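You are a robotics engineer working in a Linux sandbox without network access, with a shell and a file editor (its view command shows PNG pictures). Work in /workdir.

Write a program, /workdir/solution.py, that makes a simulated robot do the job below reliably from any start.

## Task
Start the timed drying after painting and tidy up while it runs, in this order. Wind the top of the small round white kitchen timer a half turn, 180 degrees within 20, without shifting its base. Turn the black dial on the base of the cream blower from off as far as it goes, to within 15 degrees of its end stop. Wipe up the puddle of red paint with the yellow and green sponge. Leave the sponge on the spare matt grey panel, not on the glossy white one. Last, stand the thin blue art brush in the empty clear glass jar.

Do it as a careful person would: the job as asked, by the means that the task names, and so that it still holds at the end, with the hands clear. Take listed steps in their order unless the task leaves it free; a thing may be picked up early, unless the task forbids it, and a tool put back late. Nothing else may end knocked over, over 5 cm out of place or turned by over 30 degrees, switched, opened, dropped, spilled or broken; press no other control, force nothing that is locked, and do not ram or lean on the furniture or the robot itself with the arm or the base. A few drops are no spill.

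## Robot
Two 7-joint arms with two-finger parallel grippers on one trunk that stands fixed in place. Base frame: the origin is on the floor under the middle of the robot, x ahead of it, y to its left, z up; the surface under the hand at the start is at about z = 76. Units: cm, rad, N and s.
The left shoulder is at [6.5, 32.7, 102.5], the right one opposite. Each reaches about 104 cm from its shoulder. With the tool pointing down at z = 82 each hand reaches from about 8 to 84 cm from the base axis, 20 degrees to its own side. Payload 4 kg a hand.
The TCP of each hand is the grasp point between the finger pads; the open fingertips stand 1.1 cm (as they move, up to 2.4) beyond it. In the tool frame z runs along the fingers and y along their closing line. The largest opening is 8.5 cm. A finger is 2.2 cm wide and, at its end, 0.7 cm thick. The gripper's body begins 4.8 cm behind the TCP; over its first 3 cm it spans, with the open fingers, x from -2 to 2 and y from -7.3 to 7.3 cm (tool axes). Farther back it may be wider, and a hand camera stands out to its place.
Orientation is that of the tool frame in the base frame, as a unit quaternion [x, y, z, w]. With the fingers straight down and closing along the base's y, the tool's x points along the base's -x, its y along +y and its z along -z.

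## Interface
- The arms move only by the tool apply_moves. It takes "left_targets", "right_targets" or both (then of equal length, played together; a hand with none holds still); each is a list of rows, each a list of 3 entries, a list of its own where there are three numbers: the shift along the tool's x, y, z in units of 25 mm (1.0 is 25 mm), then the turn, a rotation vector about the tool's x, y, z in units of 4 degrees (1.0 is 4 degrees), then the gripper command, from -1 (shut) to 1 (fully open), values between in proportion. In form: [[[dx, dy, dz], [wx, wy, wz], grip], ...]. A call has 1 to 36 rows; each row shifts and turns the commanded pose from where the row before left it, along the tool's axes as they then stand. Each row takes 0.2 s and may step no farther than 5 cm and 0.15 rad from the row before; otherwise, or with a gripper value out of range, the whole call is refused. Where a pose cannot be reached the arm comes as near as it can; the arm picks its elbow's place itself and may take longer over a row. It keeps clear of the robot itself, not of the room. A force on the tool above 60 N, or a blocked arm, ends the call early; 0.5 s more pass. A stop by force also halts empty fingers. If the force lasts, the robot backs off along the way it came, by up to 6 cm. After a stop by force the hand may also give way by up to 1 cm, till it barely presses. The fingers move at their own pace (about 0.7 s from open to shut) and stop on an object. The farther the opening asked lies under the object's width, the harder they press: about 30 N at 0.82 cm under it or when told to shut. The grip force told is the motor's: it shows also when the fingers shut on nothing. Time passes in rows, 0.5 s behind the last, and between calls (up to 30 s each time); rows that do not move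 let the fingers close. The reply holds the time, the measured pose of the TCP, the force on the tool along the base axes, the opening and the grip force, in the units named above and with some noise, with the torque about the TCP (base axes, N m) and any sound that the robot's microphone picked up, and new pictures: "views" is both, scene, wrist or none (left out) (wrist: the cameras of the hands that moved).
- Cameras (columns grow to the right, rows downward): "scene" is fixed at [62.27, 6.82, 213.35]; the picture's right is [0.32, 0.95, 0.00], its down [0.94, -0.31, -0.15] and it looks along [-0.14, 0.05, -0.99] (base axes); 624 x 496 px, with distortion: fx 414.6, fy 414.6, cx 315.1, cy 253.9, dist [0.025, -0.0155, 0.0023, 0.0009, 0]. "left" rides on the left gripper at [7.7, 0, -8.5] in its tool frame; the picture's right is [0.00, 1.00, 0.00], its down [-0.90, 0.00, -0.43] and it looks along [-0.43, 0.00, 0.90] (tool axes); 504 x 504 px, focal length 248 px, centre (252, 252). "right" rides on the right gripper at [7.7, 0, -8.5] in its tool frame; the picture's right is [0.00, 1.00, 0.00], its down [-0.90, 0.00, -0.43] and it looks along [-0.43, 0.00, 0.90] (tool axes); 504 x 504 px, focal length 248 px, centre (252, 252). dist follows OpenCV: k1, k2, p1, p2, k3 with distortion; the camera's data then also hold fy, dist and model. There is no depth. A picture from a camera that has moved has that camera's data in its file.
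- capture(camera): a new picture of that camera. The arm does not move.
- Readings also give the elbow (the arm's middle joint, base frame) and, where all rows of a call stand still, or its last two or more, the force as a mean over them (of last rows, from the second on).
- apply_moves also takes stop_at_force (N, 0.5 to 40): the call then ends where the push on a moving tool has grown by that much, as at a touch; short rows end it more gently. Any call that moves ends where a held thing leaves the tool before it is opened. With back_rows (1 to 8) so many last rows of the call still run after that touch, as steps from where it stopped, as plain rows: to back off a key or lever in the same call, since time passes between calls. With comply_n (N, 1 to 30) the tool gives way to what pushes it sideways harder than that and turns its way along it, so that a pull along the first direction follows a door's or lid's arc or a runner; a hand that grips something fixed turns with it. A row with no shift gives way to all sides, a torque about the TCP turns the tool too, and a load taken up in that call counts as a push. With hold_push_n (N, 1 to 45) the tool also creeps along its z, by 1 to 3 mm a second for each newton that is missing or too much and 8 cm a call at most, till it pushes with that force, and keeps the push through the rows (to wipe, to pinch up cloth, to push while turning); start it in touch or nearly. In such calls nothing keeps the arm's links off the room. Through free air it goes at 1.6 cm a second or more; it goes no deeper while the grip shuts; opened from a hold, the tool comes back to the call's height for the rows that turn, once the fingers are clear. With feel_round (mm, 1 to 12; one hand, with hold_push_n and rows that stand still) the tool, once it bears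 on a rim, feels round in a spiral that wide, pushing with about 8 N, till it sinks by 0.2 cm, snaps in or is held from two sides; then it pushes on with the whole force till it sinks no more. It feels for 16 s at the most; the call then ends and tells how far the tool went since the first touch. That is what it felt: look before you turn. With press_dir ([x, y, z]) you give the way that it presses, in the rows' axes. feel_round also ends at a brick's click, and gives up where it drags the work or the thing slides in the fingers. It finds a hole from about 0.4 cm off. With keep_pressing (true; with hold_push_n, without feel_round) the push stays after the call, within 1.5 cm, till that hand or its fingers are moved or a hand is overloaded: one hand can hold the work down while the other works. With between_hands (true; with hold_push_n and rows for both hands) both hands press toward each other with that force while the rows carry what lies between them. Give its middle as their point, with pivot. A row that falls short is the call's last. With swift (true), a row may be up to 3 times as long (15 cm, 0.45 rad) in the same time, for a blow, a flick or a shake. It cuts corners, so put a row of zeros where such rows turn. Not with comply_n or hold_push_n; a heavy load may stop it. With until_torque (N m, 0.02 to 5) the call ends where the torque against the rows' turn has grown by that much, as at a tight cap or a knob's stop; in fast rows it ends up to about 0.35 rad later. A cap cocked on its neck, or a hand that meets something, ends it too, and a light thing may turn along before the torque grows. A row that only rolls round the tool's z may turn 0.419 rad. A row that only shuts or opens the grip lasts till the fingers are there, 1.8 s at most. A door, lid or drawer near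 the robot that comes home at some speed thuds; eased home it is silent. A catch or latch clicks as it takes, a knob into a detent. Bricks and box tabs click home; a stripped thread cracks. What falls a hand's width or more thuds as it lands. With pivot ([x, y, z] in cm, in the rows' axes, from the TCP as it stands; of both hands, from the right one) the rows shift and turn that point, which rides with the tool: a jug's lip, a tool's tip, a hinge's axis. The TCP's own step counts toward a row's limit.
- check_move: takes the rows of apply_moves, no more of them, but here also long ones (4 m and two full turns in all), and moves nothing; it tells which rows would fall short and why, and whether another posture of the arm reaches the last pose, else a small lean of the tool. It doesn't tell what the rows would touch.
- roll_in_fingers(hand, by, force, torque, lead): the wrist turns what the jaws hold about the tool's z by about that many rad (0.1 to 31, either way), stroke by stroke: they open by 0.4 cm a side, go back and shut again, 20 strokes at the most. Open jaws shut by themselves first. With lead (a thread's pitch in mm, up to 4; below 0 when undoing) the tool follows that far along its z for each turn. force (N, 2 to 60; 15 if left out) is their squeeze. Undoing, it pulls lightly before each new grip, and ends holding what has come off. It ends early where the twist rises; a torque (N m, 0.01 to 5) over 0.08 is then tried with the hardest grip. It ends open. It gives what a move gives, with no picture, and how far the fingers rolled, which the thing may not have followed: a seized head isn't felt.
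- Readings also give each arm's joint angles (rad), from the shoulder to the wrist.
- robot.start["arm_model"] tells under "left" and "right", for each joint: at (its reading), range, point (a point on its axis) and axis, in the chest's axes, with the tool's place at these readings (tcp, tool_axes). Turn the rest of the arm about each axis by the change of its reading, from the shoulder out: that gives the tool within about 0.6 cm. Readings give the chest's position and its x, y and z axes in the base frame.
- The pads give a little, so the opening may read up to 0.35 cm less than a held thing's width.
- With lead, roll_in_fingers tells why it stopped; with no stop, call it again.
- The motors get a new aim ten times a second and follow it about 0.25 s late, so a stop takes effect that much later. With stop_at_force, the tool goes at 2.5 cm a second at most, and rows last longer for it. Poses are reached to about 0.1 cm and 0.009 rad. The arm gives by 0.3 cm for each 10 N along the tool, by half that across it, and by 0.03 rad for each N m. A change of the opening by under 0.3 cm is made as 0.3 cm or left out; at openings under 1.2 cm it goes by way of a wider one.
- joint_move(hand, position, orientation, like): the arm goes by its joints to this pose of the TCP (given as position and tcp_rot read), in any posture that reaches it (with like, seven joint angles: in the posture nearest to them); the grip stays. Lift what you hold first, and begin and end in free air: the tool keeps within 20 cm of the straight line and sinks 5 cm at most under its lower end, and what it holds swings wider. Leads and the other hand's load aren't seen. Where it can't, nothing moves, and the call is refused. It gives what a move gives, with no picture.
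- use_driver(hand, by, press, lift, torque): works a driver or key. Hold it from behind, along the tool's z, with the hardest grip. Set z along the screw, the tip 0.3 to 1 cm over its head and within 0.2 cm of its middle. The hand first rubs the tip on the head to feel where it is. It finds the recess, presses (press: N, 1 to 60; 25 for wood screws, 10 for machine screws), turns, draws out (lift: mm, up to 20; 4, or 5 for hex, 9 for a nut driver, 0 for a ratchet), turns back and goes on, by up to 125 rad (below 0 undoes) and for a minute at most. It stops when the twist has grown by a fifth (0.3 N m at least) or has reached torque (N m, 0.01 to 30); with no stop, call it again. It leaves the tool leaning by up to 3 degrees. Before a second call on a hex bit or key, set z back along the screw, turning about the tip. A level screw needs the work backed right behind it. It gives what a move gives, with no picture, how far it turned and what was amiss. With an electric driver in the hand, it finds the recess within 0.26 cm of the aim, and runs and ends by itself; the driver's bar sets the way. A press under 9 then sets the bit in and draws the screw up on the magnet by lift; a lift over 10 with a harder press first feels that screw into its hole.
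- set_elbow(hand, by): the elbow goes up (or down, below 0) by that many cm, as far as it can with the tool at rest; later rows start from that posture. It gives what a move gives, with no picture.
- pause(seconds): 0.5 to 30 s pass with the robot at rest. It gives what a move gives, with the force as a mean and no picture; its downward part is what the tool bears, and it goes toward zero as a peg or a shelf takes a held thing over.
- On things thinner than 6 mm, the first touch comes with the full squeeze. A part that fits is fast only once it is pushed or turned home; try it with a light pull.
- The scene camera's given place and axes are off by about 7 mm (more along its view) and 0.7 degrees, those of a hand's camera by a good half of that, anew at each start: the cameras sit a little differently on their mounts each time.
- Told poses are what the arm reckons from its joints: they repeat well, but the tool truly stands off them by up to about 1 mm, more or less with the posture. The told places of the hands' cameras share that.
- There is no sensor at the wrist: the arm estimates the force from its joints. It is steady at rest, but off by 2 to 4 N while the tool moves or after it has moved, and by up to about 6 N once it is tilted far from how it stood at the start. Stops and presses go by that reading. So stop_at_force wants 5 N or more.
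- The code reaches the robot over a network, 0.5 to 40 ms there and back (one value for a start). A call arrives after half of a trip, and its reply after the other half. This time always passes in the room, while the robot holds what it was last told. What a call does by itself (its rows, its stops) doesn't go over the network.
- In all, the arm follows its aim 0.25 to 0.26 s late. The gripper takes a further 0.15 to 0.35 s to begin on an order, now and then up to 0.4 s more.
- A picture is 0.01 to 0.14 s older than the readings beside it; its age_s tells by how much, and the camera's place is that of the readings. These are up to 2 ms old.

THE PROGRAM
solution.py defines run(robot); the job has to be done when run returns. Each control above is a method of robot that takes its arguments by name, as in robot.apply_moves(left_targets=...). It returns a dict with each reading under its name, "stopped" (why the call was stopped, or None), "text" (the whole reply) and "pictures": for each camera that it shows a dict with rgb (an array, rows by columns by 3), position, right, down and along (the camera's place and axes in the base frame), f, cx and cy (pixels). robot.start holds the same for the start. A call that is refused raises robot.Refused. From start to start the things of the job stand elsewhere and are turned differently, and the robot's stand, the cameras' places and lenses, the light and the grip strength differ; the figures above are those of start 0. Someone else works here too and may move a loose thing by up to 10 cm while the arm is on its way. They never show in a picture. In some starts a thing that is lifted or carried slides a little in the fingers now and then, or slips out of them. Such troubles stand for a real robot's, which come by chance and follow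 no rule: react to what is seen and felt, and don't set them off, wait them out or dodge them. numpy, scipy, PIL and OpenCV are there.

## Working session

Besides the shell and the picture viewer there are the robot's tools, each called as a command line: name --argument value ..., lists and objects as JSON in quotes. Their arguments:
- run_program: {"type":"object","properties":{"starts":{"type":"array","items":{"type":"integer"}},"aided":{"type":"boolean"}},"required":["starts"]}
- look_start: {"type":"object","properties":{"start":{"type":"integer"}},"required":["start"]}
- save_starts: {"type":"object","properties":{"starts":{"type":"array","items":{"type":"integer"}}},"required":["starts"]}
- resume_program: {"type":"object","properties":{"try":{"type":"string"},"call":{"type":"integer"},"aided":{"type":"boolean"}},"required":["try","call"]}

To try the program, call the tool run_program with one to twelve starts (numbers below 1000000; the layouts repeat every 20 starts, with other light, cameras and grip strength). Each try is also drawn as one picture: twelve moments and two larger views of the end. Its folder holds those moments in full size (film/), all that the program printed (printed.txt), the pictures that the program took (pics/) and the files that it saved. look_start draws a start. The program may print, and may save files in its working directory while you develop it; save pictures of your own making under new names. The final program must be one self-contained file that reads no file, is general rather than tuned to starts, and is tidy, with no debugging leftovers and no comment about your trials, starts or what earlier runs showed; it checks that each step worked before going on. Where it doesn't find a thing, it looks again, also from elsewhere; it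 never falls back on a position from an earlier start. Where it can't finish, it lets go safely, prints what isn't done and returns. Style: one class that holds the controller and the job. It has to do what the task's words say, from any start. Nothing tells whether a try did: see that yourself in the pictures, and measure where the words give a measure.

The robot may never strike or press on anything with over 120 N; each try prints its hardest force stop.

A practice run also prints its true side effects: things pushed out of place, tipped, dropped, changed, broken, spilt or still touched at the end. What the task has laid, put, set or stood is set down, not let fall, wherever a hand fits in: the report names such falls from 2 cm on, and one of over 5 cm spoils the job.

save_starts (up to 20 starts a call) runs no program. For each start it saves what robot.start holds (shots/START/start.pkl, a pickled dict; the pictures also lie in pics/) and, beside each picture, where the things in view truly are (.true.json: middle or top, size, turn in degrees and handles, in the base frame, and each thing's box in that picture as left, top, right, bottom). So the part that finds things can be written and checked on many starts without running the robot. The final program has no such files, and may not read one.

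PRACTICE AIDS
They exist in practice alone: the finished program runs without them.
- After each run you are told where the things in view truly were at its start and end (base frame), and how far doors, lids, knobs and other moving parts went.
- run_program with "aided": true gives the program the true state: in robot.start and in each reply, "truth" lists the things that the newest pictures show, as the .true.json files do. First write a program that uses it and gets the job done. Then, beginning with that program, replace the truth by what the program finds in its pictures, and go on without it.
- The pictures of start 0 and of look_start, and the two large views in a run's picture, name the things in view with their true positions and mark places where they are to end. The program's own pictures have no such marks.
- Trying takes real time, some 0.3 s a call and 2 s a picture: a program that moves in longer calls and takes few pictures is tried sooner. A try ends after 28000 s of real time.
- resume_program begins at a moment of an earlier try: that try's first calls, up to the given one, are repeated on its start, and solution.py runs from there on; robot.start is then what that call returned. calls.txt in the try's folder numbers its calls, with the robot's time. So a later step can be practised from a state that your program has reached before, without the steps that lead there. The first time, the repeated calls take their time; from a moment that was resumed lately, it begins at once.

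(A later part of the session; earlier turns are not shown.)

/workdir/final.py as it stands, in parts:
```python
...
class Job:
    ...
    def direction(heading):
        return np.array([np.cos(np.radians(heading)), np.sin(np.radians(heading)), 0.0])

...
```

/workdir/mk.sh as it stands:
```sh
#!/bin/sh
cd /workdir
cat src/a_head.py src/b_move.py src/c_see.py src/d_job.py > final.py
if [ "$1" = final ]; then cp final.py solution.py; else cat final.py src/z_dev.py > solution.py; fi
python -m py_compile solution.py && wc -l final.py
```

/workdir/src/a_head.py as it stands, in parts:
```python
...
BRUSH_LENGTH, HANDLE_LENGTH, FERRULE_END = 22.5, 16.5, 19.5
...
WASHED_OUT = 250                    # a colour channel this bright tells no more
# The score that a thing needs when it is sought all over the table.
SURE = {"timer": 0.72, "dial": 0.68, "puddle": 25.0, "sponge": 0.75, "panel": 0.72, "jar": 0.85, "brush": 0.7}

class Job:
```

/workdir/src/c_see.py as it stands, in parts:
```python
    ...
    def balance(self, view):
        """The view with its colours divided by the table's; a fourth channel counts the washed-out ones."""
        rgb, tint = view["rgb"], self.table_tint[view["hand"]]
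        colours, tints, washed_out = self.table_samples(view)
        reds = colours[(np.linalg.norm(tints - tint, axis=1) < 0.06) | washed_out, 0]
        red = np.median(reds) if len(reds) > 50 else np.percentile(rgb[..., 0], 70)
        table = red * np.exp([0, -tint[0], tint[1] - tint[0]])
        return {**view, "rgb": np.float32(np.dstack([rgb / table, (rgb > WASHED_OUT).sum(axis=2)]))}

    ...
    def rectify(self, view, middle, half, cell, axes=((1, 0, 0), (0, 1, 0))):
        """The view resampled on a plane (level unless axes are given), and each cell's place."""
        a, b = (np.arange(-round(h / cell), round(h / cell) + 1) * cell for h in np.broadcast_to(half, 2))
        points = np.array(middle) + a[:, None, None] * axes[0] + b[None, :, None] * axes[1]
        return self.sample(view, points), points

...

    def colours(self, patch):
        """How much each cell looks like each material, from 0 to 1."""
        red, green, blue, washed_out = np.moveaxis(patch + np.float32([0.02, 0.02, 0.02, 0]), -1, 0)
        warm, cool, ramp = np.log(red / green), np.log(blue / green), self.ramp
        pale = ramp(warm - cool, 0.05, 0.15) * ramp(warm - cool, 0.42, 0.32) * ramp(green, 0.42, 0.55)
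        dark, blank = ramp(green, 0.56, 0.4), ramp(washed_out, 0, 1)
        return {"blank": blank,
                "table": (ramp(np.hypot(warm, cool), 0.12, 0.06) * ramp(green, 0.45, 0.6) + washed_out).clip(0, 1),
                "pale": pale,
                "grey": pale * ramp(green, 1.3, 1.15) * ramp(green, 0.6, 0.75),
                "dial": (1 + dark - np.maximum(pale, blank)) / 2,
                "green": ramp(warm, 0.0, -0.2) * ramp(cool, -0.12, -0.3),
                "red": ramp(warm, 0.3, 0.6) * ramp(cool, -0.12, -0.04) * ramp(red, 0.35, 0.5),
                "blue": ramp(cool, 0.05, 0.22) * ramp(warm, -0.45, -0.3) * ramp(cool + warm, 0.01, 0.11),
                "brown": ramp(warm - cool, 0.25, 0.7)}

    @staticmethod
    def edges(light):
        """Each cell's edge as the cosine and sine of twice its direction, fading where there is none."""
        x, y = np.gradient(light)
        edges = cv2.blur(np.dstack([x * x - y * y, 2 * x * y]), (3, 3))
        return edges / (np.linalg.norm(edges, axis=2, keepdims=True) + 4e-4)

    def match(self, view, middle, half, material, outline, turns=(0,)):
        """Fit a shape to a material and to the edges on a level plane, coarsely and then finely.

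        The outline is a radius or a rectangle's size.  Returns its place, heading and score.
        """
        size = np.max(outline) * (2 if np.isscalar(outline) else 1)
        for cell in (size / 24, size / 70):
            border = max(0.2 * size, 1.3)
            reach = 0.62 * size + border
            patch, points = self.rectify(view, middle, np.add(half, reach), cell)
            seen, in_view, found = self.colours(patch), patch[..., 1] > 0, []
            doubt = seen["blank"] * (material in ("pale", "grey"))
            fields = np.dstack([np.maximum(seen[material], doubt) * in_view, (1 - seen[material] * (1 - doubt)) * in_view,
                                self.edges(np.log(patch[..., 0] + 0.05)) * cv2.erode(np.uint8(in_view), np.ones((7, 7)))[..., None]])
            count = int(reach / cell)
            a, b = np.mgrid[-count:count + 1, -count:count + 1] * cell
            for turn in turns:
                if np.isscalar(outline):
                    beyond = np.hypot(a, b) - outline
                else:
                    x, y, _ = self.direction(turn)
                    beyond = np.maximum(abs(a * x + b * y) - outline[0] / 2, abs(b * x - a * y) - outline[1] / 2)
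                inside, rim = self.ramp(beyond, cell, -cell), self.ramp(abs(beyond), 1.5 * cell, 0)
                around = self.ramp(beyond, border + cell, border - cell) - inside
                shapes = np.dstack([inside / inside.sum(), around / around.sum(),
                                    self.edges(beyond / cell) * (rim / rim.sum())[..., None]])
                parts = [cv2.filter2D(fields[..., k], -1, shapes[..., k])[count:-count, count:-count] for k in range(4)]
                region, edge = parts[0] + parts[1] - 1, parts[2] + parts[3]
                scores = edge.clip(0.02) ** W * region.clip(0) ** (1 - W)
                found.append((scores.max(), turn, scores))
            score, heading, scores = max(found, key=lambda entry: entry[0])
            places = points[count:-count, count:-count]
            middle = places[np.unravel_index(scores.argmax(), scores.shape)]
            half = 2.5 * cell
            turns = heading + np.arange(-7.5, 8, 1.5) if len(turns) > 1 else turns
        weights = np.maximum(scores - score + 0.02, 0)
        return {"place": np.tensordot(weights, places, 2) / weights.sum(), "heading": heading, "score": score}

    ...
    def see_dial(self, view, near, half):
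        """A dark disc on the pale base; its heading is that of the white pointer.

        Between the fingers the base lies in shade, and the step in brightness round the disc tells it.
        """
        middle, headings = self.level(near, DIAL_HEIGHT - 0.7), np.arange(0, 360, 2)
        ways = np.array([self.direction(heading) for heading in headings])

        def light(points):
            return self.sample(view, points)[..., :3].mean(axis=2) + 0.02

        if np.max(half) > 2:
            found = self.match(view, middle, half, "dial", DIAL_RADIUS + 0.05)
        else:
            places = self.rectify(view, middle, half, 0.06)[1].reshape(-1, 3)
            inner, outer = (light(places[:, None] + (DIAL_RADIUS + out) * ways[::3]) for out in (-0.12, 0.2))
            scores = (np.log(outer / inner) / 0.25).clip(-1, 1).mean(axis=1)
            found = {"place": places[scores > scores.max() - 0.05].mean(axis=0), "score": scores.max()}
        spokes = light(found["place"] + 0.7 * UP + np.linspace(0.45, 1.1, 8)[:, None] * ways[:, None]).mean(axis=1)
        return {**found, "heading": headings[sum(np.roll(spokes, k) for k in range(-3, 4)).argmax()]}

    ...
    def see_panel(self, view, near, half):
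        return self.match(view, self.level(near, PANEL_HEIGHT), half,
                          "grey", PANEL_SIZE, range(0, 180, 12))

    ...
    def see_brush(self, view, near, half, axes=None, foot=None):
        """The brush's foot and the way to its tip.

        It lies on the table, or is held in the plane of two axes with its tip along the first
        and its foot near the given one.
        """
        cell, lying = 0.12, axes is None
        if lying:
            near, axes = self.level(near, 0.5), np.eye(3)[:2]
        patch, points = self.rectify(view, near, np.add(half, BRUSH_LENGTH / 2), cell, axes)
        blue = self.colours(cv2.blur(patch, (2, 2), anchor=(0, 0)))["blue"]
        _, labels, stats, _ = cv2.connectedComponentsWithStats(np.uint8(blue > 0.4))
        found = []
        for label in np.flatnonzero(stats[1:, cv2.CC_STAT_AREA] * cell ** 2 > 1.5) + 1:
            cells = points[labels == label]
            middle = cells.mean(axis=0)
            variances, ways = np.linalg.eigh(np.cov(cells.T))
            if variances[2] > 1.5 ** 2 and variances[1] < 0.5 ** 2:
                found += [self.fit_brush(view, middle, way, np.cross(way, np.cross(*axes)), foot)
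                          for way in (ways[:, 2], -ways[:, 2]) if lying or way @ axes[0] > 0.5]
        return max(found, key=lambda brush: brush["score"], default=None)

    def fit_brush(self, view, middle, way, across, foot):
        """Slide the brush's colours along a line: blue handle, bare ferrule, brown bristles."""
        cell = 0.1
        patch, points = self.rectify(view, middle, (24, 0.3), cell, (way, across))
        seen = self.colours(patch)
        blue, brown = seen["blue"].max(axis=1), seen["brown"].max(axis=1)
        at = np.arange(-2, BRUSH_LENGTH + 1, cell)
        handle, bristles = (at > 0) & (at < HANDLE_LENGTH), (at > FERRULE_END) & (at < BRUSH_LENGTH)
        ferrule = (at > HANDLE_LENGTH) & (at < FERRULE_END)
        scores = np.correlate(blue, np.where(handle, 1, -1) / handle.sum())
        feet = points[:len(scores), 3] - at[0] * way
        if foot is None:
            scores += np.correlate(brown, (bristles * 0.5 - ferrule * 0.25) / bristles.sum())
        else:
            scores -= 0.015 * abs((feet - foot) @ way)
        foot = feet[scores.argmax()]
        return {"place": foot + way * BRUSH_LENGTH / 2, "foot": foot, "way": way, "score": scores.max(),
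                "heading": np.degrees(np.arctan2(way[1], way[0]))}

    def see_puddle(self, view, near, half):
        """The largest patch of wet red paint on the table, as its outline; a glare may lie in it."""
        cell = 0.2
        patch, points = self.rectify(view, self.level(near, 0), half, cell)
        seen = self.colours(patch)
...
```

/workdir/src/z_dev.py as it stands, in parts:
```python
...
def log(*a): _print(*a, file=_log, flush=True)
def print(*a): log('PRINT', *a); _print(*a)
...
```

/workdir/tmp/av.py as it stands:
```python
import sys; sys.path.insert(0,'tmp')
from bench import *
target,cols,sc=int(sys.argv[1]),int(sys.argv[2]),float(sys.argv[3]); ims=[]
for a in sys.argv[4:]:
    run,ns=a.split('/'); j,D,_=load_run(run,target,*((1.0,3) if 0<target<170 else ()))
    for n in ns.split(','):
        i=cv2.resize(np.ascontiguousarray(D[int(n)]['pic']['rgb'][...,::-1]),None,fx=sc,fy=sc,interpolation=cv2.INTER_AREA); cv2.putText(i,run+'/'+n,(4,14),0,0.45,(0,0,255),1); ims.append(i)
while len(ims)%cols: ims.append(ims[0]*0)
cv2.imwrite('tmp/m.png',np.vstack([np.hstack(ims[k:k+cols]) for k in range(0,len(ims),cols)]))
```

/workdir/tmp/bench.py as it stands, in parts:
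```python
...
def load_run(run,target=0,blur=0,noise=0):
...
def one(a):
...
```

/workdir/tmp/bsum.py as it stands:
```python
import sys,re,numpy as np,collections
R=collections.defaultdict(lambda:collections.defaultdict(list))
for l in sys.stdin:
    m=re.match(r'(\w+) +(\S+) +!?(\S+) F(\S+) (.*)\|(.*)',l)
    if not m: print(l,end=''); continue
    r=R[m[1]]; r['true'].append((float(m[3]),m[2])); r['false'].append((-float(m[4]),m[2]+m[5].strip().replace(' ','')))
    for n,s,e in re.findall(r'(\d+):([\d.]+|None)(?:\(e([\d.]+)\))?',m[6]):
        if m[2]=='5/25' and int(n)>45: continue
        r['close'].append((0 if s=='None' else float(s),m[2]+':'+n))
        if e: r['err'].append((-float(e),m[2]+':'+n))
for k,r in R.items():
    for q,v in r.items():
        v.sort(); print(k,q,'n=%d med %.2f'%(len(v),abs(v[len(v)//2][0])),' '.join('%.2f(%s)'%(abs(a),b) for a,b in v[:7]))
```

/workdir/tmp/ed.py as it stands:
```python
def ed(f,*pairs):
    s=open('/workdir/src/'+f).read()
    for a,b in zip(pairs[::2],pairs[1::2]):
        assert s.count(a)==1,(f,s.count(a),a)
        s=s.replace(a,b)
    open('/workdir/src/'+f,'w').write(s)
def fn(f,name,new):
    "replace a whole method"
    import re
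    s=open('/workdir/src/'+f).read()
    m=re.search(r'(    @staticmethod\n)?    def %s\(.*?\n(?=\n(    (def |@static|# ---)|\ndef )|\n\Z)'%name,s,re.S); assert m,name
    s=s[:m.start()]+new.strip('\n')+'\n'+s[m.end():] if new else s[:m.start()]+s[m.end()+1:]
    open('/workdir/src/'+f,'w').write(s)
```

```bash
cd /workdir; cat > tmp/e.py <<'E'
from ed import *
fn('c_see.py','colours','''
    def colours(self, patch):
        """How much each cell looks like each material, from 0 to 1; washed out, it may be any bright one."""
        red, green, blue, washed_out = np.moveaxis(patch + np.float32([0.02, 0.02, 0.02, 0]), -1, 0)
        warm, cool, ramp = np.log(red / green), np.log(blue / green), self.ramp
        pale = ramp(warm - cool, 0.05, 0.15) * ramp(warm - cool, 0.42, 0.32) * ramp(green, 0.42, 0.55)
        pale = np.maximum(pale, 0.85 * washed_out)
        return {"washed out": washed_out,
                "table": np.maximum(ramp(np.hypot(warm, cool), 0.12, 0.06) * ramp(green, 0.45, 0.6), washed_out),
                "pale": pale,
                "grey": pale * ramp(green, 1.3, 1.15) * ramp(green, 0.6, 0.75),
                "dark on pale": (1 + ramp(green, 0.56, 0.4) - pale) / 2,
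                "green": ramp(warm, 0.0, -0.2) * ramp(cool, -0.12, -0.3),
                "red": ramp(warm, 0.3, 0.6) * ramp(cool, -0.12, -0.04) * ramp(red, 0.35, 0.5),
                "blue": ramp(cool, 0.05, 0.22) * ramp(warm, -0.45, -0.3) * ramp(cool + warm, 0.01, 0.11),
                "brown": ramp(warm - cool, 0.25, 0.7)}
''')
fn('c_see.py','match','''
    def match(self, view, middle, half, material, outline, turns=(0,)):
        """Fit a shape to a material and to the edges on a level plane, coarsely and then finely.

        The outline is a radius or a rectangle's size.  Returns its place, heading and score.
        """
        size = np.max(outline) * (2 if np.isscalar(outline) else 1)
        for cell in (size / 24, size / 70):
            border = max(0.2 * size, 1.3)
            count = int((0.62 * size + border) / cell)
            patch, points = self.rectify(view, middle, np.add(half, count * cell), cell)
            seen, in_view = self.colours(patch), cv2.erode(np.uint8(patch[..., 1] > 0), np.ones((7, 7)))
            fields = np.dstack([seen[material], np.maximum(1 - seen[material], 0.85 * seen["washed out"]),
                                self.edges(np.log(patch[..., 0] + 0.05))]) * in_view[..., None]
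            a, b = np.mgrid[-count:count + 1, -count:count + 1] * cell
            found = []
            for turn in turns:
                if np.isscalar(outline):
                    beyond = np.hypot(a, b) - outline
                else:
                    x, y, _ = self.direction(turn)
                    beyond = np.maximum(abs(a * x + b * y) - outline[0] / 2, abs(b * x - a * y) - outline[1] / 2)
                inside, rim = self.ramp(beyond, cell, -cell), self.ramp(abs(beyond), 1.5 * cell, 0)
                around = self.ramp(beyond, border + cell, border - cell) - inside
                shapes = np.dstack([inside / inside.sum(), around / around.sum(),
                                    self.edges(beyond / cell) * rim[..., None] / rim.sum()])
                fits = [cv2.filter2D(fields[..., k], -1, shapes[..., k])[count:-count, count:-count] for k in range(4)]
                scores = np.sqrt((fits[0] + fits[1] - 1).clip(0) * (fits[2] + fits[3]).clip(0))
                found.append((scores.max(), turn, scores))
            score, heading, scores = max(found, key=lambda entry: entry[0])
            places = points[count:-count, count:-count]
            middle = places[np.unravel_index(scores.argmax(), scores.shape)]
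            half = 2.5 * cell
            turns = heading + np.arange(-7.5, 8, 1.5) if len(turns) > 1 else turns
        weights = np.maximum(scores - score + 0.02, 0)
        return {"place": np.tensordot(weights, places, 2) / weights.sum(), "heading": heading, "score": score}
''')
ed('c_see.py','"dial", DIAL','"dark on pale", DIAL','counts the washed-out ones','marks what is washed out','(rgb > WASHED_OUT).sum(axis=2)]))}','rgb.max(axis=2) > WASHED_OUT]))}','+ 4e-4)','+ W)')
ed('a_head.py','"W",0.5','"W",4e-4')
E
(cd tmp; python e.py); ./mk.sh; for w in 4e-4 1e-4; do for t in 0 270 130; do echo W=$w T=$t; W=$w python tmp/bench.py $t timer,panel '015_*' '014_*' | sed -E '/^panel/s/\| [0-9]+:[^ ]+/|/; /5\/25/s/ 41:[^ ]+//' | python tmp/bsum.py | cut -c1-170; done; done
```

```text
1146 final.py
W=4e-4 T=0
timer true n=20 med 0.84 0.73(5/25) 0.76(4/13) 0.76(4/14) 0.77(4/20) 0.78(5/32) 0.78(5/34) 0.79(5/33)
timer false n=20 med 0.43 0.51(5/27v10[40.12.]) 0.50(4/7v10[40.12.]) 0.49(4/21v10[40.12.]) 0.47(4/17v4[72.-32.]) 0.47(5/31v1[39.-44.]) 0.46(5/25v5[41.-37.]) 0.46(5/28v6[4
timer close n=78 med 0.85 0.67(5/27:13) 0.68(4/21:13) 0.68(4/7:13) 0.68(5/28:14) 0.69(4/20:13) 0.69(5/24:13) 0.69(5/26:13)
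panel true n=20 med 0.75 0.70(4/17) 0.70(5/25) 0.73(4/14) 0.73(4/20) 0.73(4/22) 0.73(5/24) 0.74(5/29)
panel false n=20 med 0.51 0.61(4/14v8[73.36.]) 0.61(4/7v8[73.41.]) 0.59(4/21v6[57.41.]) 0.56(5/25v3[41.-24.]) 0.55(4/20v8[73.35.]) 0.54(5/30v9[70.29.]) 0.53(5/32v3[73.-43
panel close n=19 med 0.55 0.51(4/17:38) 0.54(4/22:31) 0.54(5/31:31) 0.55(4/14:31) 0.55(4/21:31) 0.55(5/24:31) 0.55(5/26:31)
panel err n=1 med 0.50 0.50(4/17:38)
W=4e-4 T=270
timer true n=20 med 0.74 0.54(4/21) 0.68(4/14) 0.69(5/26) 0.70(5/23) 0.70(5/27) 0.70(5/34) 0.71(4/7)
timer false n=20 med 0.49 0.62(4/20v6[38.43.]) 0.62(5/27v2[28.7.]) 0.58(4/17v4[72.-32.]) 0.56(4/4v10[37.12.]) 0.56(5/31v4[72.-31.]) 0.53(4/7v2[28.7.]) 0.52(5/28v6[46.15.]
timer close n=78 med 0.79 0.52(4/21:13) 0.59(4/21:12) 0.60(4/21:11) 0.60(5/27:13) 0.61(4/7:13) 0.61(5/25:34) 0.64(4/7:12)
timer err n=2 med 0.40 0.60(4/21:12) 0.40(4/21:11)
panel true n=20 med 0.70 0.53(4/7) 0.60(5/29) 0.63(4/21) 0.63(5/23) 0.63(5/34) 0.65(4/17) 0.66(5/32)
panel false n=20 med 0.56 0.61(5/26v3[40.-9.]) 0.60(5/27v3[40.-17.]) 0.60(5/32v3[73.-43.]) 0.59(4/13v3[77.-42.]) 0.58(4/21v3[40.-20.]) 0.58(5/29v9[62.24.]) 0.58(5/31v3[42
panel close n=19 med 0.53 0.47(4/7:31) 0.47(5/29:31) 0.48(5/23:31) 0.49(5/28:31) 0.49(5/33:31) 0.50(4/22:31) 0.52(4/17:38)
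panel err n=6 med 0.60 10.80(5/30:31) 0.60(4/17:38) 0.60(5/29:31) 0.60(5/33:31) 0.50(4/7:31) 0.40(5/23:31)
W=4e-4 T=130
timer true n=20 med 0.83 0.70(5/25) 0.71(4/14) 0.74(4/13) 0.74(4/20) 0.75(5/34) 0.76(5/33) 0.78(5/32)
timer false n=20 med 0.38 0.50(5/27v10[40.12.]) 0.49(4/7v10[40.12.]) 0.47(4/17v4[72.-32.]) 0.47(4/21v10[40.12.]) 0.47(5/31v4[71.-31.]) 0.45(5/29v10[40.12.]) 0.41(4/4v10[4
timer close n=78 med 0.83 0.62(5/27:13) 0.64(4/20:13) 0.65(4/21:13) 0.65(4/7:13) 0.65(5/26:13) 0.65(5/28:13) 0.65(5/28:14)
panel true n=20 med 0.77 0.72(5/25) 0.73(4/17) 0.74(4/14) 0.74(5/29) 0.76(4/20) 0.76(4/22) 0.76(5/23)
panel false n=20 med 0.50 0.52(4/17v3[77.-37.]) 0.52(4/4v9[60.28.]) 0.52(5/24v9[61.29.]) 0.52(5/31v3[73.-37.]) 0.51(5/23v3[73.-42.]) 0.51(5/30v9[63.28.]) 0.51(5/32v3[73.-
panel close n=19 med 0.57 0.51(4/17:38) 0.54(5/30:31) 0.55(4/21:31) 0.55(5/31:31) 0.56(4/14:31) 0.56(4/22:31) 0.56(5/29:31)
W=1e-4 T=0
timer true n=20 med 0.90 0.80(5/25) 0.83(4/13) 0.84(4/14) 0.85(4/20) 0.85(5/34) 0.86(5/32) 0.86(5/33)
timer false n=20 med 0.46 0.58(5/27v10[40.12.]) 0.57(4/21v10[41.12.]) 0.56(4/7v10[40.12.]) 0.52(4/17v10[40.12.]) 0.52(5/25v2[27.-42.]) 0.52(5/29v10[40.12.]) 0.51(5/28v6[4
timer close n=78 med 0.90 0.73(5/24:13) 0.73(5/27:13) 0.74(4/21:13) 0.74(4/7:13) 0.74(5/28:14) 0.75(4/4:13) 0.75(5/28:13)
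panel true n=20 med 0.82 0.76(4/17) 0.76(5/25) 0.78(4/20) 0.79(5/24) 0.80(4/14) 0.81(4/22) 0.81(5/26)
panel false n=20 med 0.53 0.62(4/21v6[57.41.]) 0.62(5/25v2[37.-25.]) 0.60(5/30v9[71.29.]) 0.59(4/14v8[67.36.]) 0.58(4/20v8[73.35.]) 0.57(4/7v10[57.41.]) 0.55(5/32v3[73.-4
panel close n=19 med 0.60 0.54(4/17:38) 0.57(5/31:31) 0.58(4/22:31) 0.58(5/30:31) 0.59(4/21:31) 0.59(5/26:31) 0.59(5/27:31)
W=1e-4 T=270
timer true n=20 med 0.82 0.59(4/21) 0.76(4/14) 0.77(5/23) 0.77(5/34) 0.78(5/26) 0.79(5/27) 0.80(4/7)
timer false n=20 med 0.52 0.66(4/20v6[38.43.]) 0.65(5/27v2[28.8.]) 0.62(4/17v4[72.-32.]) 0.62(4/4v10[37.11.]) 0.59(5/31v4[72.-31.]) 0.56(5/28v6[46.15.]) 0.55(4/7v4[59.-37
timer close n=78 med 0.85 0.58(4/21:13) 0.62(4/21:12) 0.64(4/21:11) 0.65(5/27:13) 0.66(5/25:34) 0.68(4/7:13) 0.69(5/24:13)
timer err n=1 med 0.60 0.60(4/21:12)
panel true n=20 med 0.78 0.57(4/7) 0.67(5/29) 0.70(5/23) 0.70(5/34) 0.71(4/17) 0.72(4/21) 0.74(4/22)
panel false n=20 med 0.58 0.63(4/13v8[73.36.]) 0.63(5/32v3[73.-43.]) 0.62(5/25v2[37.-25.]) 0.62(5/27v3[40.-17.]) 0.61(5/31v9[63.24.]) 0.60(4/4v9[60.28.]) 0.60(5/28v9[60.2
panel close n=19 med 0.57 0.51(4/7:31) 0.52(5/23:31) 0.52(5/29:31) 0.54(4/17:38) 0.54(4/22:31) 0.54(5/28:31) 0.54(5/33:31)
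panel err n=2 med 0.40 10.60(5/30:31) 0.40(4/17:38)
W=1e-4 T=130
timer true n=20 med 0.89 0.81(4/14) 0.82(4/13) 0.82(5/25) 0.84(4/20) 0.84(5/33) 0.84(5/34) 0.87(5/32)
timer false n=20 med 0.42 0.56(5/27v10[40.12.]) 0.55(4/7v10[40.12.]) 0.54(4/21v10[40.12.]) 0.53(5/29v10[40.12.]) 0.51(5/31v4[71.-31.]) 0.50(4/17v10[40.12.]) 0.46(4/4v10[4
timer close n=78 med 0.88 0.68(5/27:13) 0.71(5/24:13) 0.71(5/28:14) 0.72(4/20:13) 0.72(4/21:13) 0.72(4/7:13) 0.72(5/26:13)
panel true n=20 med 0.84 0.79(5/25) 0.81(4/17) 0.82(4/14) 0.83(4/20) 0.83(5/29) 0.83(5/34) 0.84(4/22)
panel false n=20 med 0.51 0.55(5/31v3[73.-37.]) 0.54(4/4v9[60.28.]) 0.54(5/29v3[77.-38.]) 0.53(5/32v3[73.-43.]) 0.52(4/14v10[58.35.]) 0.52(5/24v6[57.31.]) 0.52(5/28v9[60.
panel close n=19 med 0.62 0.55(4/17:38) 0.58(5/30:31) 0.59(4/21:31) 0.59(5/31:31) 0.60(5/27:31) 0.61(4/14:31) 0.61(4/22:31)
```

```bash
cd /workdir; cat > tmp/e.py <<'E'
from ed import *
ed('c_see.py','''        pale = np.maximum(pale, 0.85 * washed_out)
''','''        pale, sponge = np.maximum(pale, 0.85 * washed_out), ramp(warm, 0.0, -0.2) * ramp(cool, -0.12, -0.3)
''','''"grey": pale * ramp(green, 1.3, 1.15) * ramp(green, 0.6, 0.75),''','''"grey or green": np.maximum(pale * ramp(green, 1.3, 1.15) * ramp(green, 0.6, 0.75), sponge),''',
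'''"green": ramp(warm, 0.0, -0.2) * ramp(cool, -0.12, -0.3),''','''"green": sponge,''','"grey", PANEL','"grey or green", PANEL')
E
(cd tmp; python e.py); ./mk.sh; for w in 1e-4 4e-5; do for t in 0 270; do echo W=$w T=$t; W=$w python tmp/bench.py $t timer,panel '015_*' '014_*' | sed -E '/^panel/s/\| [0-9]+:[^ ]+/|/; /5\/25/s/ 41:[^ ]+//' | python tmp/bsum.py | cut -c1-130; done; done
```

```text
1146 final.py
W=1e-4 T=0
timer true n=20 med 0.90 0.80(5/25) 0.83(4/13) 0.84(4/14) 0.85(4/20) 0.85(5/34) 0.86(5/32) 0.86(5/33)
timer false n=20 med 0.46 0.58(5/27v10[40.12.]) 0.57(4/21v10[41.12.]) 0.56(4/7v10[40.12.]) 0.52(4/17v10[40.12.]) 0.52(5/25v2[27.-4
timer close n=78 med 0.90 0.73(5/24:13) 0.73(5/27:13) 0.74(4/21:13) 0.74(4/7:13) 0.74(5/28:14) 0.75(4/4:13) 0.75(5/28:13)
panel true n=20 med 0.82 0.76(4/17) 0.76(5/25) 0.78(4/20) 0.79(5/24) 0.80(4/14) 0.81(4/22) 0.81(5/26)
panel false n=20 med 0.53 0.62(4/21v6[57.41.]) 0.62(5/25v2[37.-25.]) 0.60(5/30v9[71.29.]) 0.59(4/14v8[67.36.]) 0.58(4/20v8[73.35.]
panel close n=19 med 0.75 0.68(4/17:38) 0.72(4/22:31) 0.72(5/31:31) 0.73(5/27:31) 0.73(5/30:31) 0.74(4/21:31) 0.74(5/26:31)
panel err n=1 med 0.40 0.40(4/17:38)
W=1e-4 T=270
timer true n=20 med 0.82 0.59(4/21) 0.76(4/14) 0.77(5/23) 0.77(5/34) 0.78(5/26) 0.79(5/27) 0.80(4/7)
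timer false n=20 med 0.52 0.66(4/20v6[38.43.]) 0.65(5/27v2[28.8.]) 0.62(4/17v4[72.-32.]) 0.62(4/4v10[37.11.]) 0.59(5/31v4[72.-31.]
timer close n=78 med 0.85 0.58(4/21:13) 0.62(4/21:12) 0.64(4/21:11) 0.65(5/27:13) 0.66(5/25:34) 0.68(4/7:13) 0.69(5/24:13)
timer err n=1 med 0.60 0.60(4/21:12)
panel true n=20 med 0.78 0.57(4/7) 0.67(5/29) 0.70(5/23) 0.70(5/34) 0.71(4/17) 0.72(4/21) 0.74(4/22)
panel false n=20 med 0.58 0.63(4/13v8[73.36.]) 0.63(5/32v3[73.-43.]) 0.62(5/25v2[37.-25.]) 0.61(5/27v3[40.-17.]) 0.61(5/31v9[63.24
panel close n=19 med 0.72 0.65(4/7:31) 0.65(5/29:31) 0.66(5/23:31) 0.68(4/17:38) 0.68(4/22:31) 0.68(5/33:31) 0.69(5/28:31)
panel err n=2 med 0.40 0.60(5/33:31) 0.40(4/17:38)
W=4e-5 T=0
timer true n=20 med 0.91 0.85(4/13) 0.85(5/25) 0.87(4/14) 0.87(5/34) 0.88(4/20) 0.88(5/32) 0.88(5/33)
timer false n=20 med 0.48 0.61(4/21v10[41.12.]) 0.61(5/27v10[40.12.]) 0.59(4/7v10[40.12.]) 0.56(5/25v2[27.-42.]) 0.56(5/29v10[41.1
timer close n=78 med 0.92 0.75(5/24:13) 0.75(5/27:13) 0.76(4/21:13) 0.76(4/7:13) 0.76(5/28:14) 0.77(4/4:13) 0.77(5/28:13)
panel true n=20 med 0.85 0.79(4/17) 0.80(4/20) 0.80(5/25) 0.82(4/14) 0.82(5/24) 0.84(4/22) 0.84(5/26)
panel false n=20 med 0.54 0.65(5/25v2[37.-25.]) 0.63(4/14v8[67.36.]) 0.63(4/21v6[57.41.]) 0.63(5/30v9[70.29.]) 0.60(4/20v8[72.35.]
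panel close n=19 med 0.77 0.69(4/17:38) 0.74(4/22:31) 0.74(5/31:31) 0.75(5/27:31) 0.75(5/30:31) 0.76(5/26:31) 0.77(4/14:31)
W=4e-5 T=270
timer true n=20 med 0.85 0.61(4/21) 0.79(5/23) 0.80(4/14) 0.80(5/34) 0.81(5/27) 0.83(4/7) 0.83(5/26)
timer false n=20 med 0.55 0.68(4/20v6[38.43.]) 0.66(5/27v2[28.8.]) 0.65(4/4v10[37.11.]) 0.64(4/17v4[72.-32.]) 0.60(5/31v4[72.-31.]
timer close n=78 med 0.87 0.60(4/21:13) 0.63(4/21:12) 0.66(4/21:11) 0.68(5/27:13) 0.69(5/25:34) 0.70(5/24:13) 0.72(4/7:13)
timer err n=1 med 0.50 0.50(4/21:12)
panel true n=20 med 0.81 0.58(4/7) 0.72(5/29) 0.73(5/34) 0.74(5/23) 0.75(4/17) 0.75(4/21) 0.78(4/22)
panel false n=20 med 0.59 0.65(5/25v2[37.-25.]) 0.65(5/29v8[67.41.]) 0.64(4/13v8[67.35.]) 0.64(5/32v8[72.35.]) 0.63(5/27v3[40.-17.
panel close n=19 med 0.74 0.67(4/7:31) 0.69(5/23:31) 0.69(5/29:31) 0.70(4/17:38) 0.70(4/22:31) 0.72(5/28:31) 0.72(5/33:31)
```

```bash
cd /workdir; for t in 0 270 130; do echo T=$t; W=1e-4 python tmp/bench.py $t dial,sponge,jar,brush,puddle '015_*' '014_*' | python tmp/bsum.py | cut -c1-150; done
```

```text
T=0
dial true n=20 med 0.75 0.72(5/33) 0.73(4/14) 0.73(5/29) 0.74(4/7) 0.74(5/23) 0.74(5/25) 0.74(5/28)
dial false n=20 med 0.45 0.51(4/13v10[42.6.]) 0.50(5/32v10[42.7.]) 0.50(5/33v10[42.6.]) 0.47(4/14v10[42.7.]) 0.47(4/22v10[42.6.]) 0.46(5/26v10[42.7.])
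dial close n=133 med 0.95 0.75(4/20:15) 0.78(4/17:22) 0.80(4/4:15) 0.80(5/26:15) 0.80(5/30:15) 0.80(5/31:15) 0.80(5/32:15)
sponge true n=20 med 0.93 0.85(5/26) 0.88(5/32) 0.90(4/17) 0.90(5/23) 0.90(5/29) 0.91(4/4) 0.91(5/24)
sponge false n=20 med 0.13 0.53(4/4v3[40.-16.]) 0.46(4/13v3[36.-12.]) 0.45(5/33v3[35.-11.]) 0.40(4/22v8[34.-5.]) 0.32(5/25v8[36.-6.]) 0.24(5/26v6[25.5
sponge close n=76 med 0.84 0.66(4/17:32) 0.68(5/24:31) 0.68(5/30:25) 0.69(4/20:25) 0.70(5/24:25) 0.71(4/17:38) 0.72(4/21:25)
sponge err n=2 med 0.40 0.40(4/17:32) 0.40(5/31:25)
jar true n=20 med 1.51 1.26(5/31) 1.28(4/7) 1.28(5/27) 1.29(4/21) 1.35(5/30) 1.42(5/25) 1.43(4/17)
jar false n=20 med 0.64 0.73(5/25v3[73.-8.]) 0.68(4/22v3[69.-9.]) 0.67(4/13v4[72.-23.]) 0.66(4/4v3[68.-12.]) 0.66(5/23v3[69.-6.]) 0.65(5/28v9[58.16.])
jar close n=96 med 1.13 0.62(4/7:38) 0.65(4/4:38) 0.66(5/27:38) 0.67(4/7:37) 0.74(4/20:41) 0.74(4/7:36) 0.74(5/27:37)
brush true n=20 med 1.18 0.00(5/31) 0.67(4/17) 0.84(4/14) 0.91(5/34) 0.95(5/25) 0.96(4/21) 1.06(5/29)
brush false n=20 med 0.00 1.24(5/31v10[48.57.]) 1.12(5/23v6[28.38.]) 0.49(5/27v8[49.47.]) 0.40(4/7v8[46.51.]) 0.30(5/25v2[49.10.]) 0.28(4/22v2[49.9.])
brush close n=100 med 1.36 0.80(4/20:35) 0.87(4/17:17) 1.04(5/24:34) 1.06(5/24:39) 1.09(5/26:37) 1.13(4/4:35) 1.14(5/32:34)
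puddle true n=20 med 56.40 55.22(4/4) 55.34(4/14) 55.56(5/25) 55.90(5/33) 55.94(5/23) 55.96(4/20) 56.14(4/17)
puddle false n=20 med 0.00 56.86(5/28v5[39.0.]) 35.32(5/24v6[39.2.]) 26.22(4/4v6[39.2.]) 24.30(4/7v10[39.12.]) 24.08(5/29v10[39.12.]) 23.98(5/30v6[44.
puddle close n=19 med 55.84 55.16(5/32:22) 55.28(4/13:22) 55.42(5/33:22) 55.50(4/14:22) 55.58(5/23:22) 55.68(4/22:22) 55.78(5/29:22)
T=270
dial true n=20 med 0.76 0.72(5/33) 0.73(5/29) 0.74(4/14) 0.74(5/23) 0.74(5/25) 0.74(5/30) 0.74(5/32)
dial false n=20 med 0.45 0.56(4/13v10[42.6.]) 0.55(5/32v10[42.7.]) 0.53(5/33v10[42.6.]) 0.51(5/26v10[42.7.]) 0.48(4/22v10[42.6.]) 0.48(5/23v10[42.7.])
dial close n=133 med 0.95 0.76(4/20:15) 0.78(4/17:22) 0.80(4/4:15) 0.80(5/26:15) 0.80(5/30:15) 0.80(5/31:15) 0.80(5/32:15)
sponge true n=20 med 0.93 0.85(5/26) 0.88(5/32) 0.90(4/17) 0.90(5/23) 0.90(5/29) 0.91(4/4) 0.91(5/24)
sponge false n=20 med 0.13 0.53(4/4v3[40.-16.]) 0.46(4/13v3[36.-12.]) 0.45(5/33v3[35.-11.]) 0.40(4/22v8[34.-5.]) 0.32(5/25v8[36.-6.]) 0.24(5/26v6[25.5
sponge close n=76 med 0.84 0.67(4/17:32) 0.68(5/24:31) 0.68(5/30:25) 0.69(4/20:25) 0.69(5/24:25) 0.71(4/17:38) 0.72(4/21:25)
sponge err n=2 med 0.40 0.50(4/17:32) 0.40(5/31:25)
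jar true n=20 med 1.51 1.23(5/31) 1.28(4/7) 1.28(5/27) 1.29(4/21) 1.37(5/30) 1.41(5/25) 1.43(4/17)
jar false n=20 med 0.62 0.73(5/25v3[73.-8.]) 0.68(4/22v3[69.-9.]) 0.66(4/4v3[68.-12.]) 0.65(4/13v4[72.-23.]) 0.65(5/28v9[58.16.]) 0.65(5/32v4[72.-23.]
jar close n=96 med 1.09 0.63(4/4:38) 0.63(4/7:38) 0.67(4/7:37) 0.68(5/27:38) 0.71(4/20:41) 0.72(4/14:38) 0.73(4/7:36)
brush true n=20 med 1.18 0.00(5/31) 0.70(4/17) 0.86(4/14) 0.93(5/34) 0.97(4/21) 0.98(5/25) 1.07(5/29)
brush false n=20 med 0.00 1.24(5/31v10[48.57.]) 1.14(5/23v6[28.38.]) 0.49(5/30v9[71.51.]) 0.47(5/27v8[45.52.]) 0.41(4/7v8[46.51.]) 0.39(5/32v2[39.6.])
brush close n=100 med 1.36 0.81(4/20:35) 0.88(4/17:17) 1.04(5/24:34) 1.07(5/24:39) 1.11(5/26:37) 1.13(4/4:35) 1.14(5/32:34)
brush err n=1 med 0.40 0.40(4/20:35)
puddle true n=20 med 56.56 55.58(4/14) 55.72(5/25) 55.74(4/4) 55.96(4/20) 56.10(5/24) 56.14(4/17) 56.22(5/28)
puddle false n=20 med 0.00 56.98(5/28v5[39.0.]) 35.32(5/24v6[39.2.]) 26.30(4/4v6[39.2.]) 25.60(5/29v10[39.12.]) 24.28(4/7v10[39.12.]) 24.06(5/30v6[44.
puddle close n=19 med 55.92 55.30(5/23:22) 55.32(5/32:22) 55.44(4/14:22) 55.50(5/33:22) 55.54(4/13:22) 55.78(4/22:22) 55.82(5/30:22)
T=130
Still running in the background as job /tmp/bash_jobs.1000/a4f29361de26 (pid 6256).
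```

```bash
cd /workdir; sleep 45; cat /tmp/bash_jobs.1000/a4f29361de26/stdout | sed -n '/T=130/,$p'; python tmp/av.py 0 4 0.75 015_start31/10,33,35,37 015_start23/6 014_start17/6,10 014_start20/35; tmp/L 015_start23 'STEP survey' 'STEP wind' | grep 'SPOT brush'
```

```text
T=130
dial true n=20 med 0.69 0.66(5/25) 0.66(5/33) 0.67(4/14) 0.67(5/34) 0.68(4/20) 0.68(4/21) 0.68(4/4)
dial false n=20 med 0.40 0.44(5/34v1[67.-60.]) 0.43(5/24v1[77.-66.]) 0.42(4/14v1[69.-59.]) 0.42(4/4v1[71.-59.]) 0.42(5/27v1[48.-39.]) 0.42(5/33v10[42.
dial close n=133 med 0.95 0.74(4/20:15) 0.74(5/30:15) 0.76(4/17:22) 0.76(5/26:15) 0.78(4/4:15) 0.78(5/24:15) 0.78(5/32:15)
sponge true n=20 med 0.94 0.80(5/26) 0.84(5/32) 0.87(5/23) 0.87(5/29) 0.88(4/17) 0.91(5/31) 0.93(4/22)
sponge false n=20 med 0.10 0.49(4/4v3[40.-16.]) 0.43(4/13v3[36.-12.]) 0.43(5/33v3[36.-12.]) 0.41(4/22v8[34.-5.]) 0.19(5/26v6[24.6.]) 0.18(4/14v8[43.-9
sponge close n=76 med 0.89 0.65(4/17:32) 0.69(5/30:25) 0.70(5/23:25) 0.72(5/24:25) 0.73(4/20:25) 0.73(4/21:25) 0.73(5/26:25)
jar true n=20 med 1.51 1.17(5/27) 1.19(4/7) 1.19(5/31) 1.21(4/21) 1.35(4/17) 1.35(5/25) 1.38(5/30)
jar false n=20 med 0.62 0.66(5/31v10[27.36.]) 0.65(4/13v4[72.-23.]) 0.65(5/29v3[60.-16.]) 0.64(4/21v3[59.-17.]) 0.64(4/22v3[69.-9.]) 0.64(5/25v3[73.-8
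jar close n=96 med 1.03 0.47(4/7:38) 0.52(5/27:38) 0.53(4/7:37) 0.55(4/7:36) 0.59(5/27:37) 0.60(5/27:36) 0.64(4/20:41)
jar err n=1 med 0.50 0.50(4/21:32)
brush true n=20 med 1.01 0.00(5/31) 0.51(4/17) 0.67(4/14) 0.68(5/34) 0.73(4/21) 0.82(5/25) 0.89(5/32)
brush false n=20 med 0.00 1.18(5/31v10[48.57.]) 1.02(5/23v6[28.38.]) 0.85(5/30v8[41.22.]) 0.65(4/22v6[51.58.]) 0.38(5/27v8[50.47.]) 0.30(5/34v2[31.2.]
brush close n=100 med 1.31 0.73(4/17:17) 0.81(4/20:35) 0.87(5/24:39) 0.89(5/26:37) 1.03(5/24:34) 1.14(4/4:35) 1.15(5/31:37)
brush err n=1 med 1.50 1.50(4/20:35)
puddle true n=20 med 56.36 55.30(4/4) 55.32(4/14) 55.36(5/25) 55.96(5/33) 56.08(4/20) 56.18(5/24) 56.24(5/26)
puddle false n=20 med 0.00 56.94(5/28v5[39.0.]) 35.34(5/24v6[39.2.]) 26.16(4/4v6[39.2.]) 24.24(5/30v6[44.2.]) 21.12(5/29v10[39.13.]) 18.02(4/7v10[38.1
puddle close n=19 med 55.86 55.04(5/32:22) 55.18(4/13:22) 55.60(5/33:22) 55.74(4/14:22) 55.74(5/23:22) 55.78(4/22:22) 55.80(5/30:22)
 SPOT brush v06 [28.33 37.68] s=1.11 h=159 err [-4.67 1.58]
 SPOT brush v07 [33.09 36.2 ] s=1.26 h=-21 err [0.09 0.1 ]
 SPOT brush v10 [33.22 36.28] s=0.97 h=-22 err [0.22 0.18]
```

View /workdir/tmp/m.png

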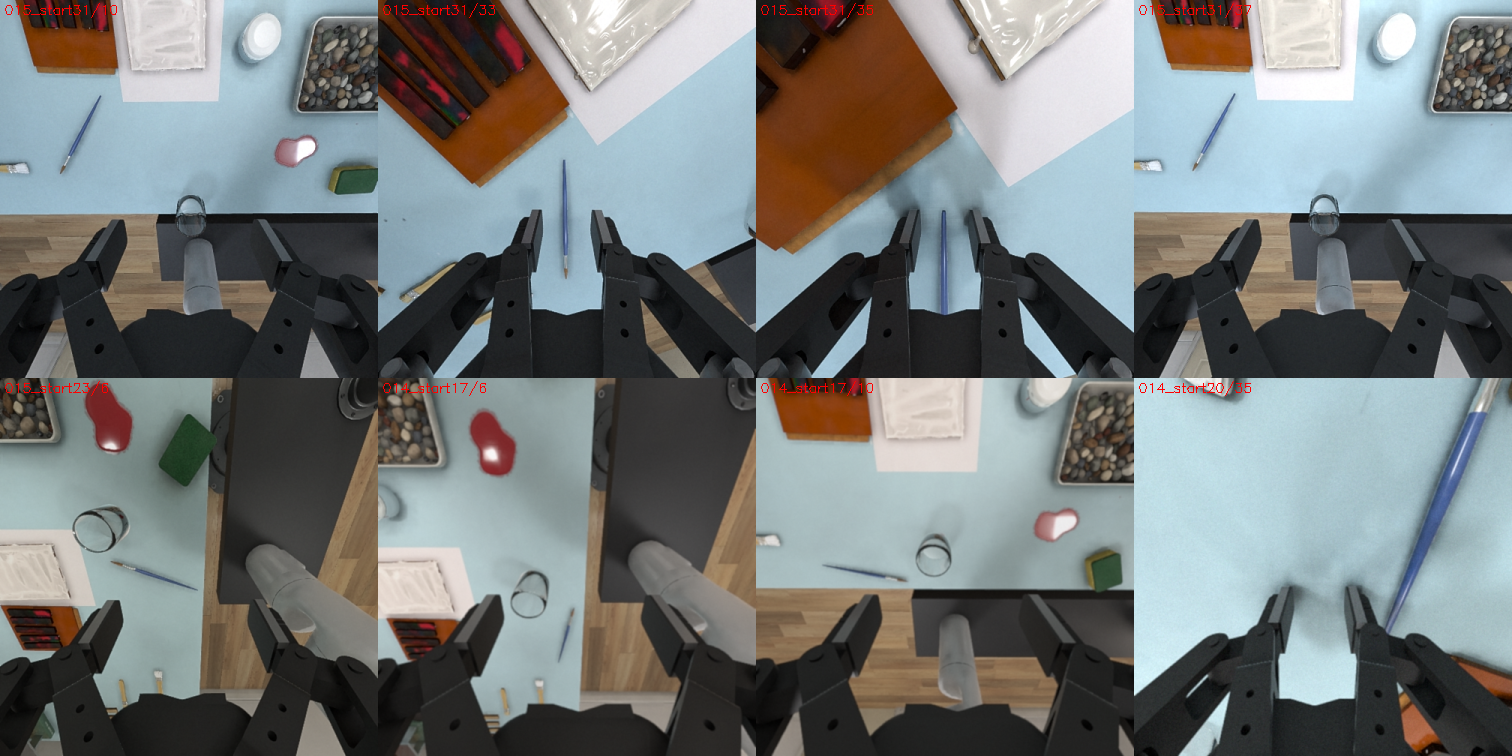

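```bash
cd /workdir; cat > tmp/e.py <<'E'
from ed import *
ed('c_see.py','+ W)','+ 7e-5)')
ed('a_head.py','import os; W=float(os.environ.get("W",4e-4))\n','',
'SURE = {"timer": 0.72, "dial": 0.68, "puddle": 25.0, "sponge": 0.75, "panel": 0.72, "jar": 0.85, "brush": 0.7}',
'SURE = {"timer": 0.72, "dial": 0.63, "puddle": 25.0, "sponge": 0.72, "panel": 0.69, "jar": 0.92, "brush": 0.75}')
fn('c_see.py','fit_brush','''
    def fit_brush(self, view, middle, way, across, foot):
        """Slide the brush along a line: a blue handle that thickens, a bare ferrule, a narrow brown tuft."""
        cell = 0.1
        patch, points = self.rectify(view, middle, (24, 1.1), cell, (way, across))
        seen = self.colours(patch)
        blue, width = seen["blue"][:, 8:15].max(axis=1), seen["blue"][:, 4:19].sum(axis=1) * cell
        brown = (seen["brown"][:, 8:15].max(axis=1) - seen["brown"][:, [0, -1]].max(axis=1)).clip(0)
        at = np.arange(-2, BRUSH_LENGTH + 1, cell)
        handle, bristles = (at > 0) & (at < HANDLE_LENGTH), (at > FERRULE_END) & (at < BRUSH_LENGTH)
        ferrule = (at > HANDLE_LENGTH) & (at < FERRULE_END)
        scores = np.correlate(blue, np.where(handle, 1, -1) / handle.sum())
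        feet = points[:len(scores), 11] - at[0] * way
        if foot is None:
            scores += np.correlate(brown, (bristles * 0.5 - ferrule * 0.25) / bristles.sum())
        else:
            scores -= 0.015 * abs((feet - foot) @ way)
        best = scores.argmax()
        widths = width[best:best + len(at)][handle]
        taper = np.corrcoef(at[handle], widths)[0, 1] * (foot is None)
        return {"place": feet[best] + way * BRUSH_LENGTH / 2, "foot": feet[best], "way": way, "taper": taper,
                "score": scores[best] + 0.25 * taper, "heading": np.degrees(np.arctan2(way[1], way[0]))}
''')
E
(cd tmp; python e.py); ./mk.sh; cat > tmp/x6.py <<'E'
import sys; sys.path.insert(0,'tmp')
from bench import *
def f(a):
    run,t=a; j,D,spots=load_run(run,t,*((1.0,3) if 0<t<170 else ())); o=[]
    for n,d in D.items():
        T=d['T'].get('art brush')
        if not T or T['centre'][2]>77.2 or not (n<=10 or any(s[0]=='brush' and s[1]==n for s in spots)): continue
        c=np.array(T['centre']); got=[]; orig=Job.fit_brush
        j.fit_brush=lambda *a: (got.append(orig(j,*a)),got[-1])[1]
        j.see_brush(d['view'],c,6)
        got=sorted((g for g in got if np.linalg.norm(np.cross(g['place']-c,g['way']))<2),key=lambda g:-g['score'])
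        if got and got[0]['score']>0.45:
            g=got[0]; r=[x for x in got if x['way']@g['way']<0][0]
            o.append((run,n,g['score'],g['score']-r['score'],g['taper'],np.hypot(*(g['place']-c)[:2])))
    return o
runs=sorted(r[5:] for r in glob.glob('runs/01[345]_*'))
for t in (0,130):
    R=sum(Pool(2).map(f,[(r,t) for r in runs]),[]); print(t,len(R))
    for k,nm in ((3,'margin'),(-5,'err')):
        for r in sorted(R,key=lambda r:r[k] if k>0 else -r[-k])[:9]: print(' ',nm,r[0],r[1],'s=%.2f margin=%.2f taper=%.2f err=%.1f'%r[2:])
    print(np.percentile([r[4] for r in R],[0,5,25,50,75]),sorted(round(max(r[2] for r in R if r[0]==run and r[1]<=10),2) for run in runs if any(r[0]==run and r[1]<=10 for r in R))[:8])
E
python tmp/x6.py 2>&1 | tail -50
```

```text
1148 final.py
0 252
  margin 014_start7 8 s=0.53 margin=0.00 taper=0.53 err=6.2
  margin 015_start24 8 s=0.69 margin=0.01 taper=0.84 err=0.3
  margin 013_start16 3 s=0.87 margin=0.05 taper=0.87 err=0.6
  margin 013_start18 8 s=0.62 margin=0.07 taper=0.86 err=8.7
  margin 015_start31 6 s=0.89 margin=0.10 taper=0.85 err=0.3
  margin 015_start31 55 s=0.96 margin=0.12 taper=0.92 err=4.4
  margin 015_start29 6 s=0.88 margin=0.13 taper=0.85 err=0.6
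  margin 015_start31 35 s=0.96 margin=0.13 taper=0.93 err=4.4
  margin 014_start7 6 s=0.91 margin=0.14 taper=0.79 err=0.5
  err 013_start18 8 s=0.62 margin=0.07 taper=0.86 err=8.7
  err 015_start27 8 s=0.67 margin=0.40 taper=0.75 err=6.8
  err 014_start7 8 s=0.53 margin=0.00 taper=0.53 err=6.2
  err 015_start31 40 s=0.93 margin=0.16 taper=0.94 err=4.5
  err 015_start31 50 s=0.95 margin=0.16 taper=0.93 err=4.4
  err 015_start31 35 s=0.96 margin=0.13 taper=0.93 err=4.4
  err 015_start31 45 s=0.96 margin=0.26 taper=0.94 err=4.4
  err 015_start31 55 s=0.96 margin=0.12 taper=0.92 err=4.4
  err 015_start31 65 s=0.97 margin=0.16 taper=0.88 err=3.9
[0.46 0.76 0.83 0.86 0.89] [np.float64(0.9), np.float64(0.91), np.float64(1.03), np.float64(1.06), np.float64(1.13), np.float64(1.16), np.float64(1.17), np.float64(1.17)]
130 245
  margin 015_start31 45 s=0.73 margin=0.03 taper=-0.00 err=0.9
  margin 013_start16 3 s=0.88 margin=0.06 taper=0.85 err=0.5
  margin 015_start31 55 s=0.75 margin=0.06 taper=0.02 err=1.5
  margin 014_start7 6 s=0.76 margin=0.07 taper=0.67 err=0.5
  margin 015_start31 40 s=0.76 margin=0.08 taper=0.28 err=6.2
  margin 015_start31 50 s=0.77 margin=0.10 taper=0.27 err=6.2
  margin 013_start14 7 s=0.64 margin=0.10 taper=0.78 err=0.3
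  margin 014_start14 7 s=0.63 margin=0.11 taper=0.77 err=0.2
  margin 014_start20 6 s=0.69 margin=0.12 taper=0.61 err=0.9
  err 015_start27 8 s=0.58 margin=0.41 taper=0.83 err=7.5
  err 015_start31 50 s=0.77 margin=0.10 taper=0.27 err=6.2
  err 015_start31 40 s=0.76 margin=0.08 taper=0.28 err=6.2
  err 013_start18 8 s=0.49 margin=0.29 taper=0.51 err=5.7
  err 015_start31 35 s=0.97 margin=0.37 taper=0.84 err=4.1
  err 015_start31 65 s=0.90 margin=0.12 taper=0.69 err=3.2
  err 015_start31 60 s=0.79 margin=0.29 taper=0.26 err=2.0
  err 015_start24 8 s=0.60 margin=0.26 taper=0.48 err=1.8
  err 015_start31 55 s=0.75 margin=0.06 taper=0.02 err=1.5
[-0.    0.63  0.79  0.84  0.87] [np.float64(0.73), np.float64(0.75), np.float64(0.79), np.float64(0.88), np.float64(0.9), np.float64(0.93), np.float64(1.01), np.float64(1.03)]
```

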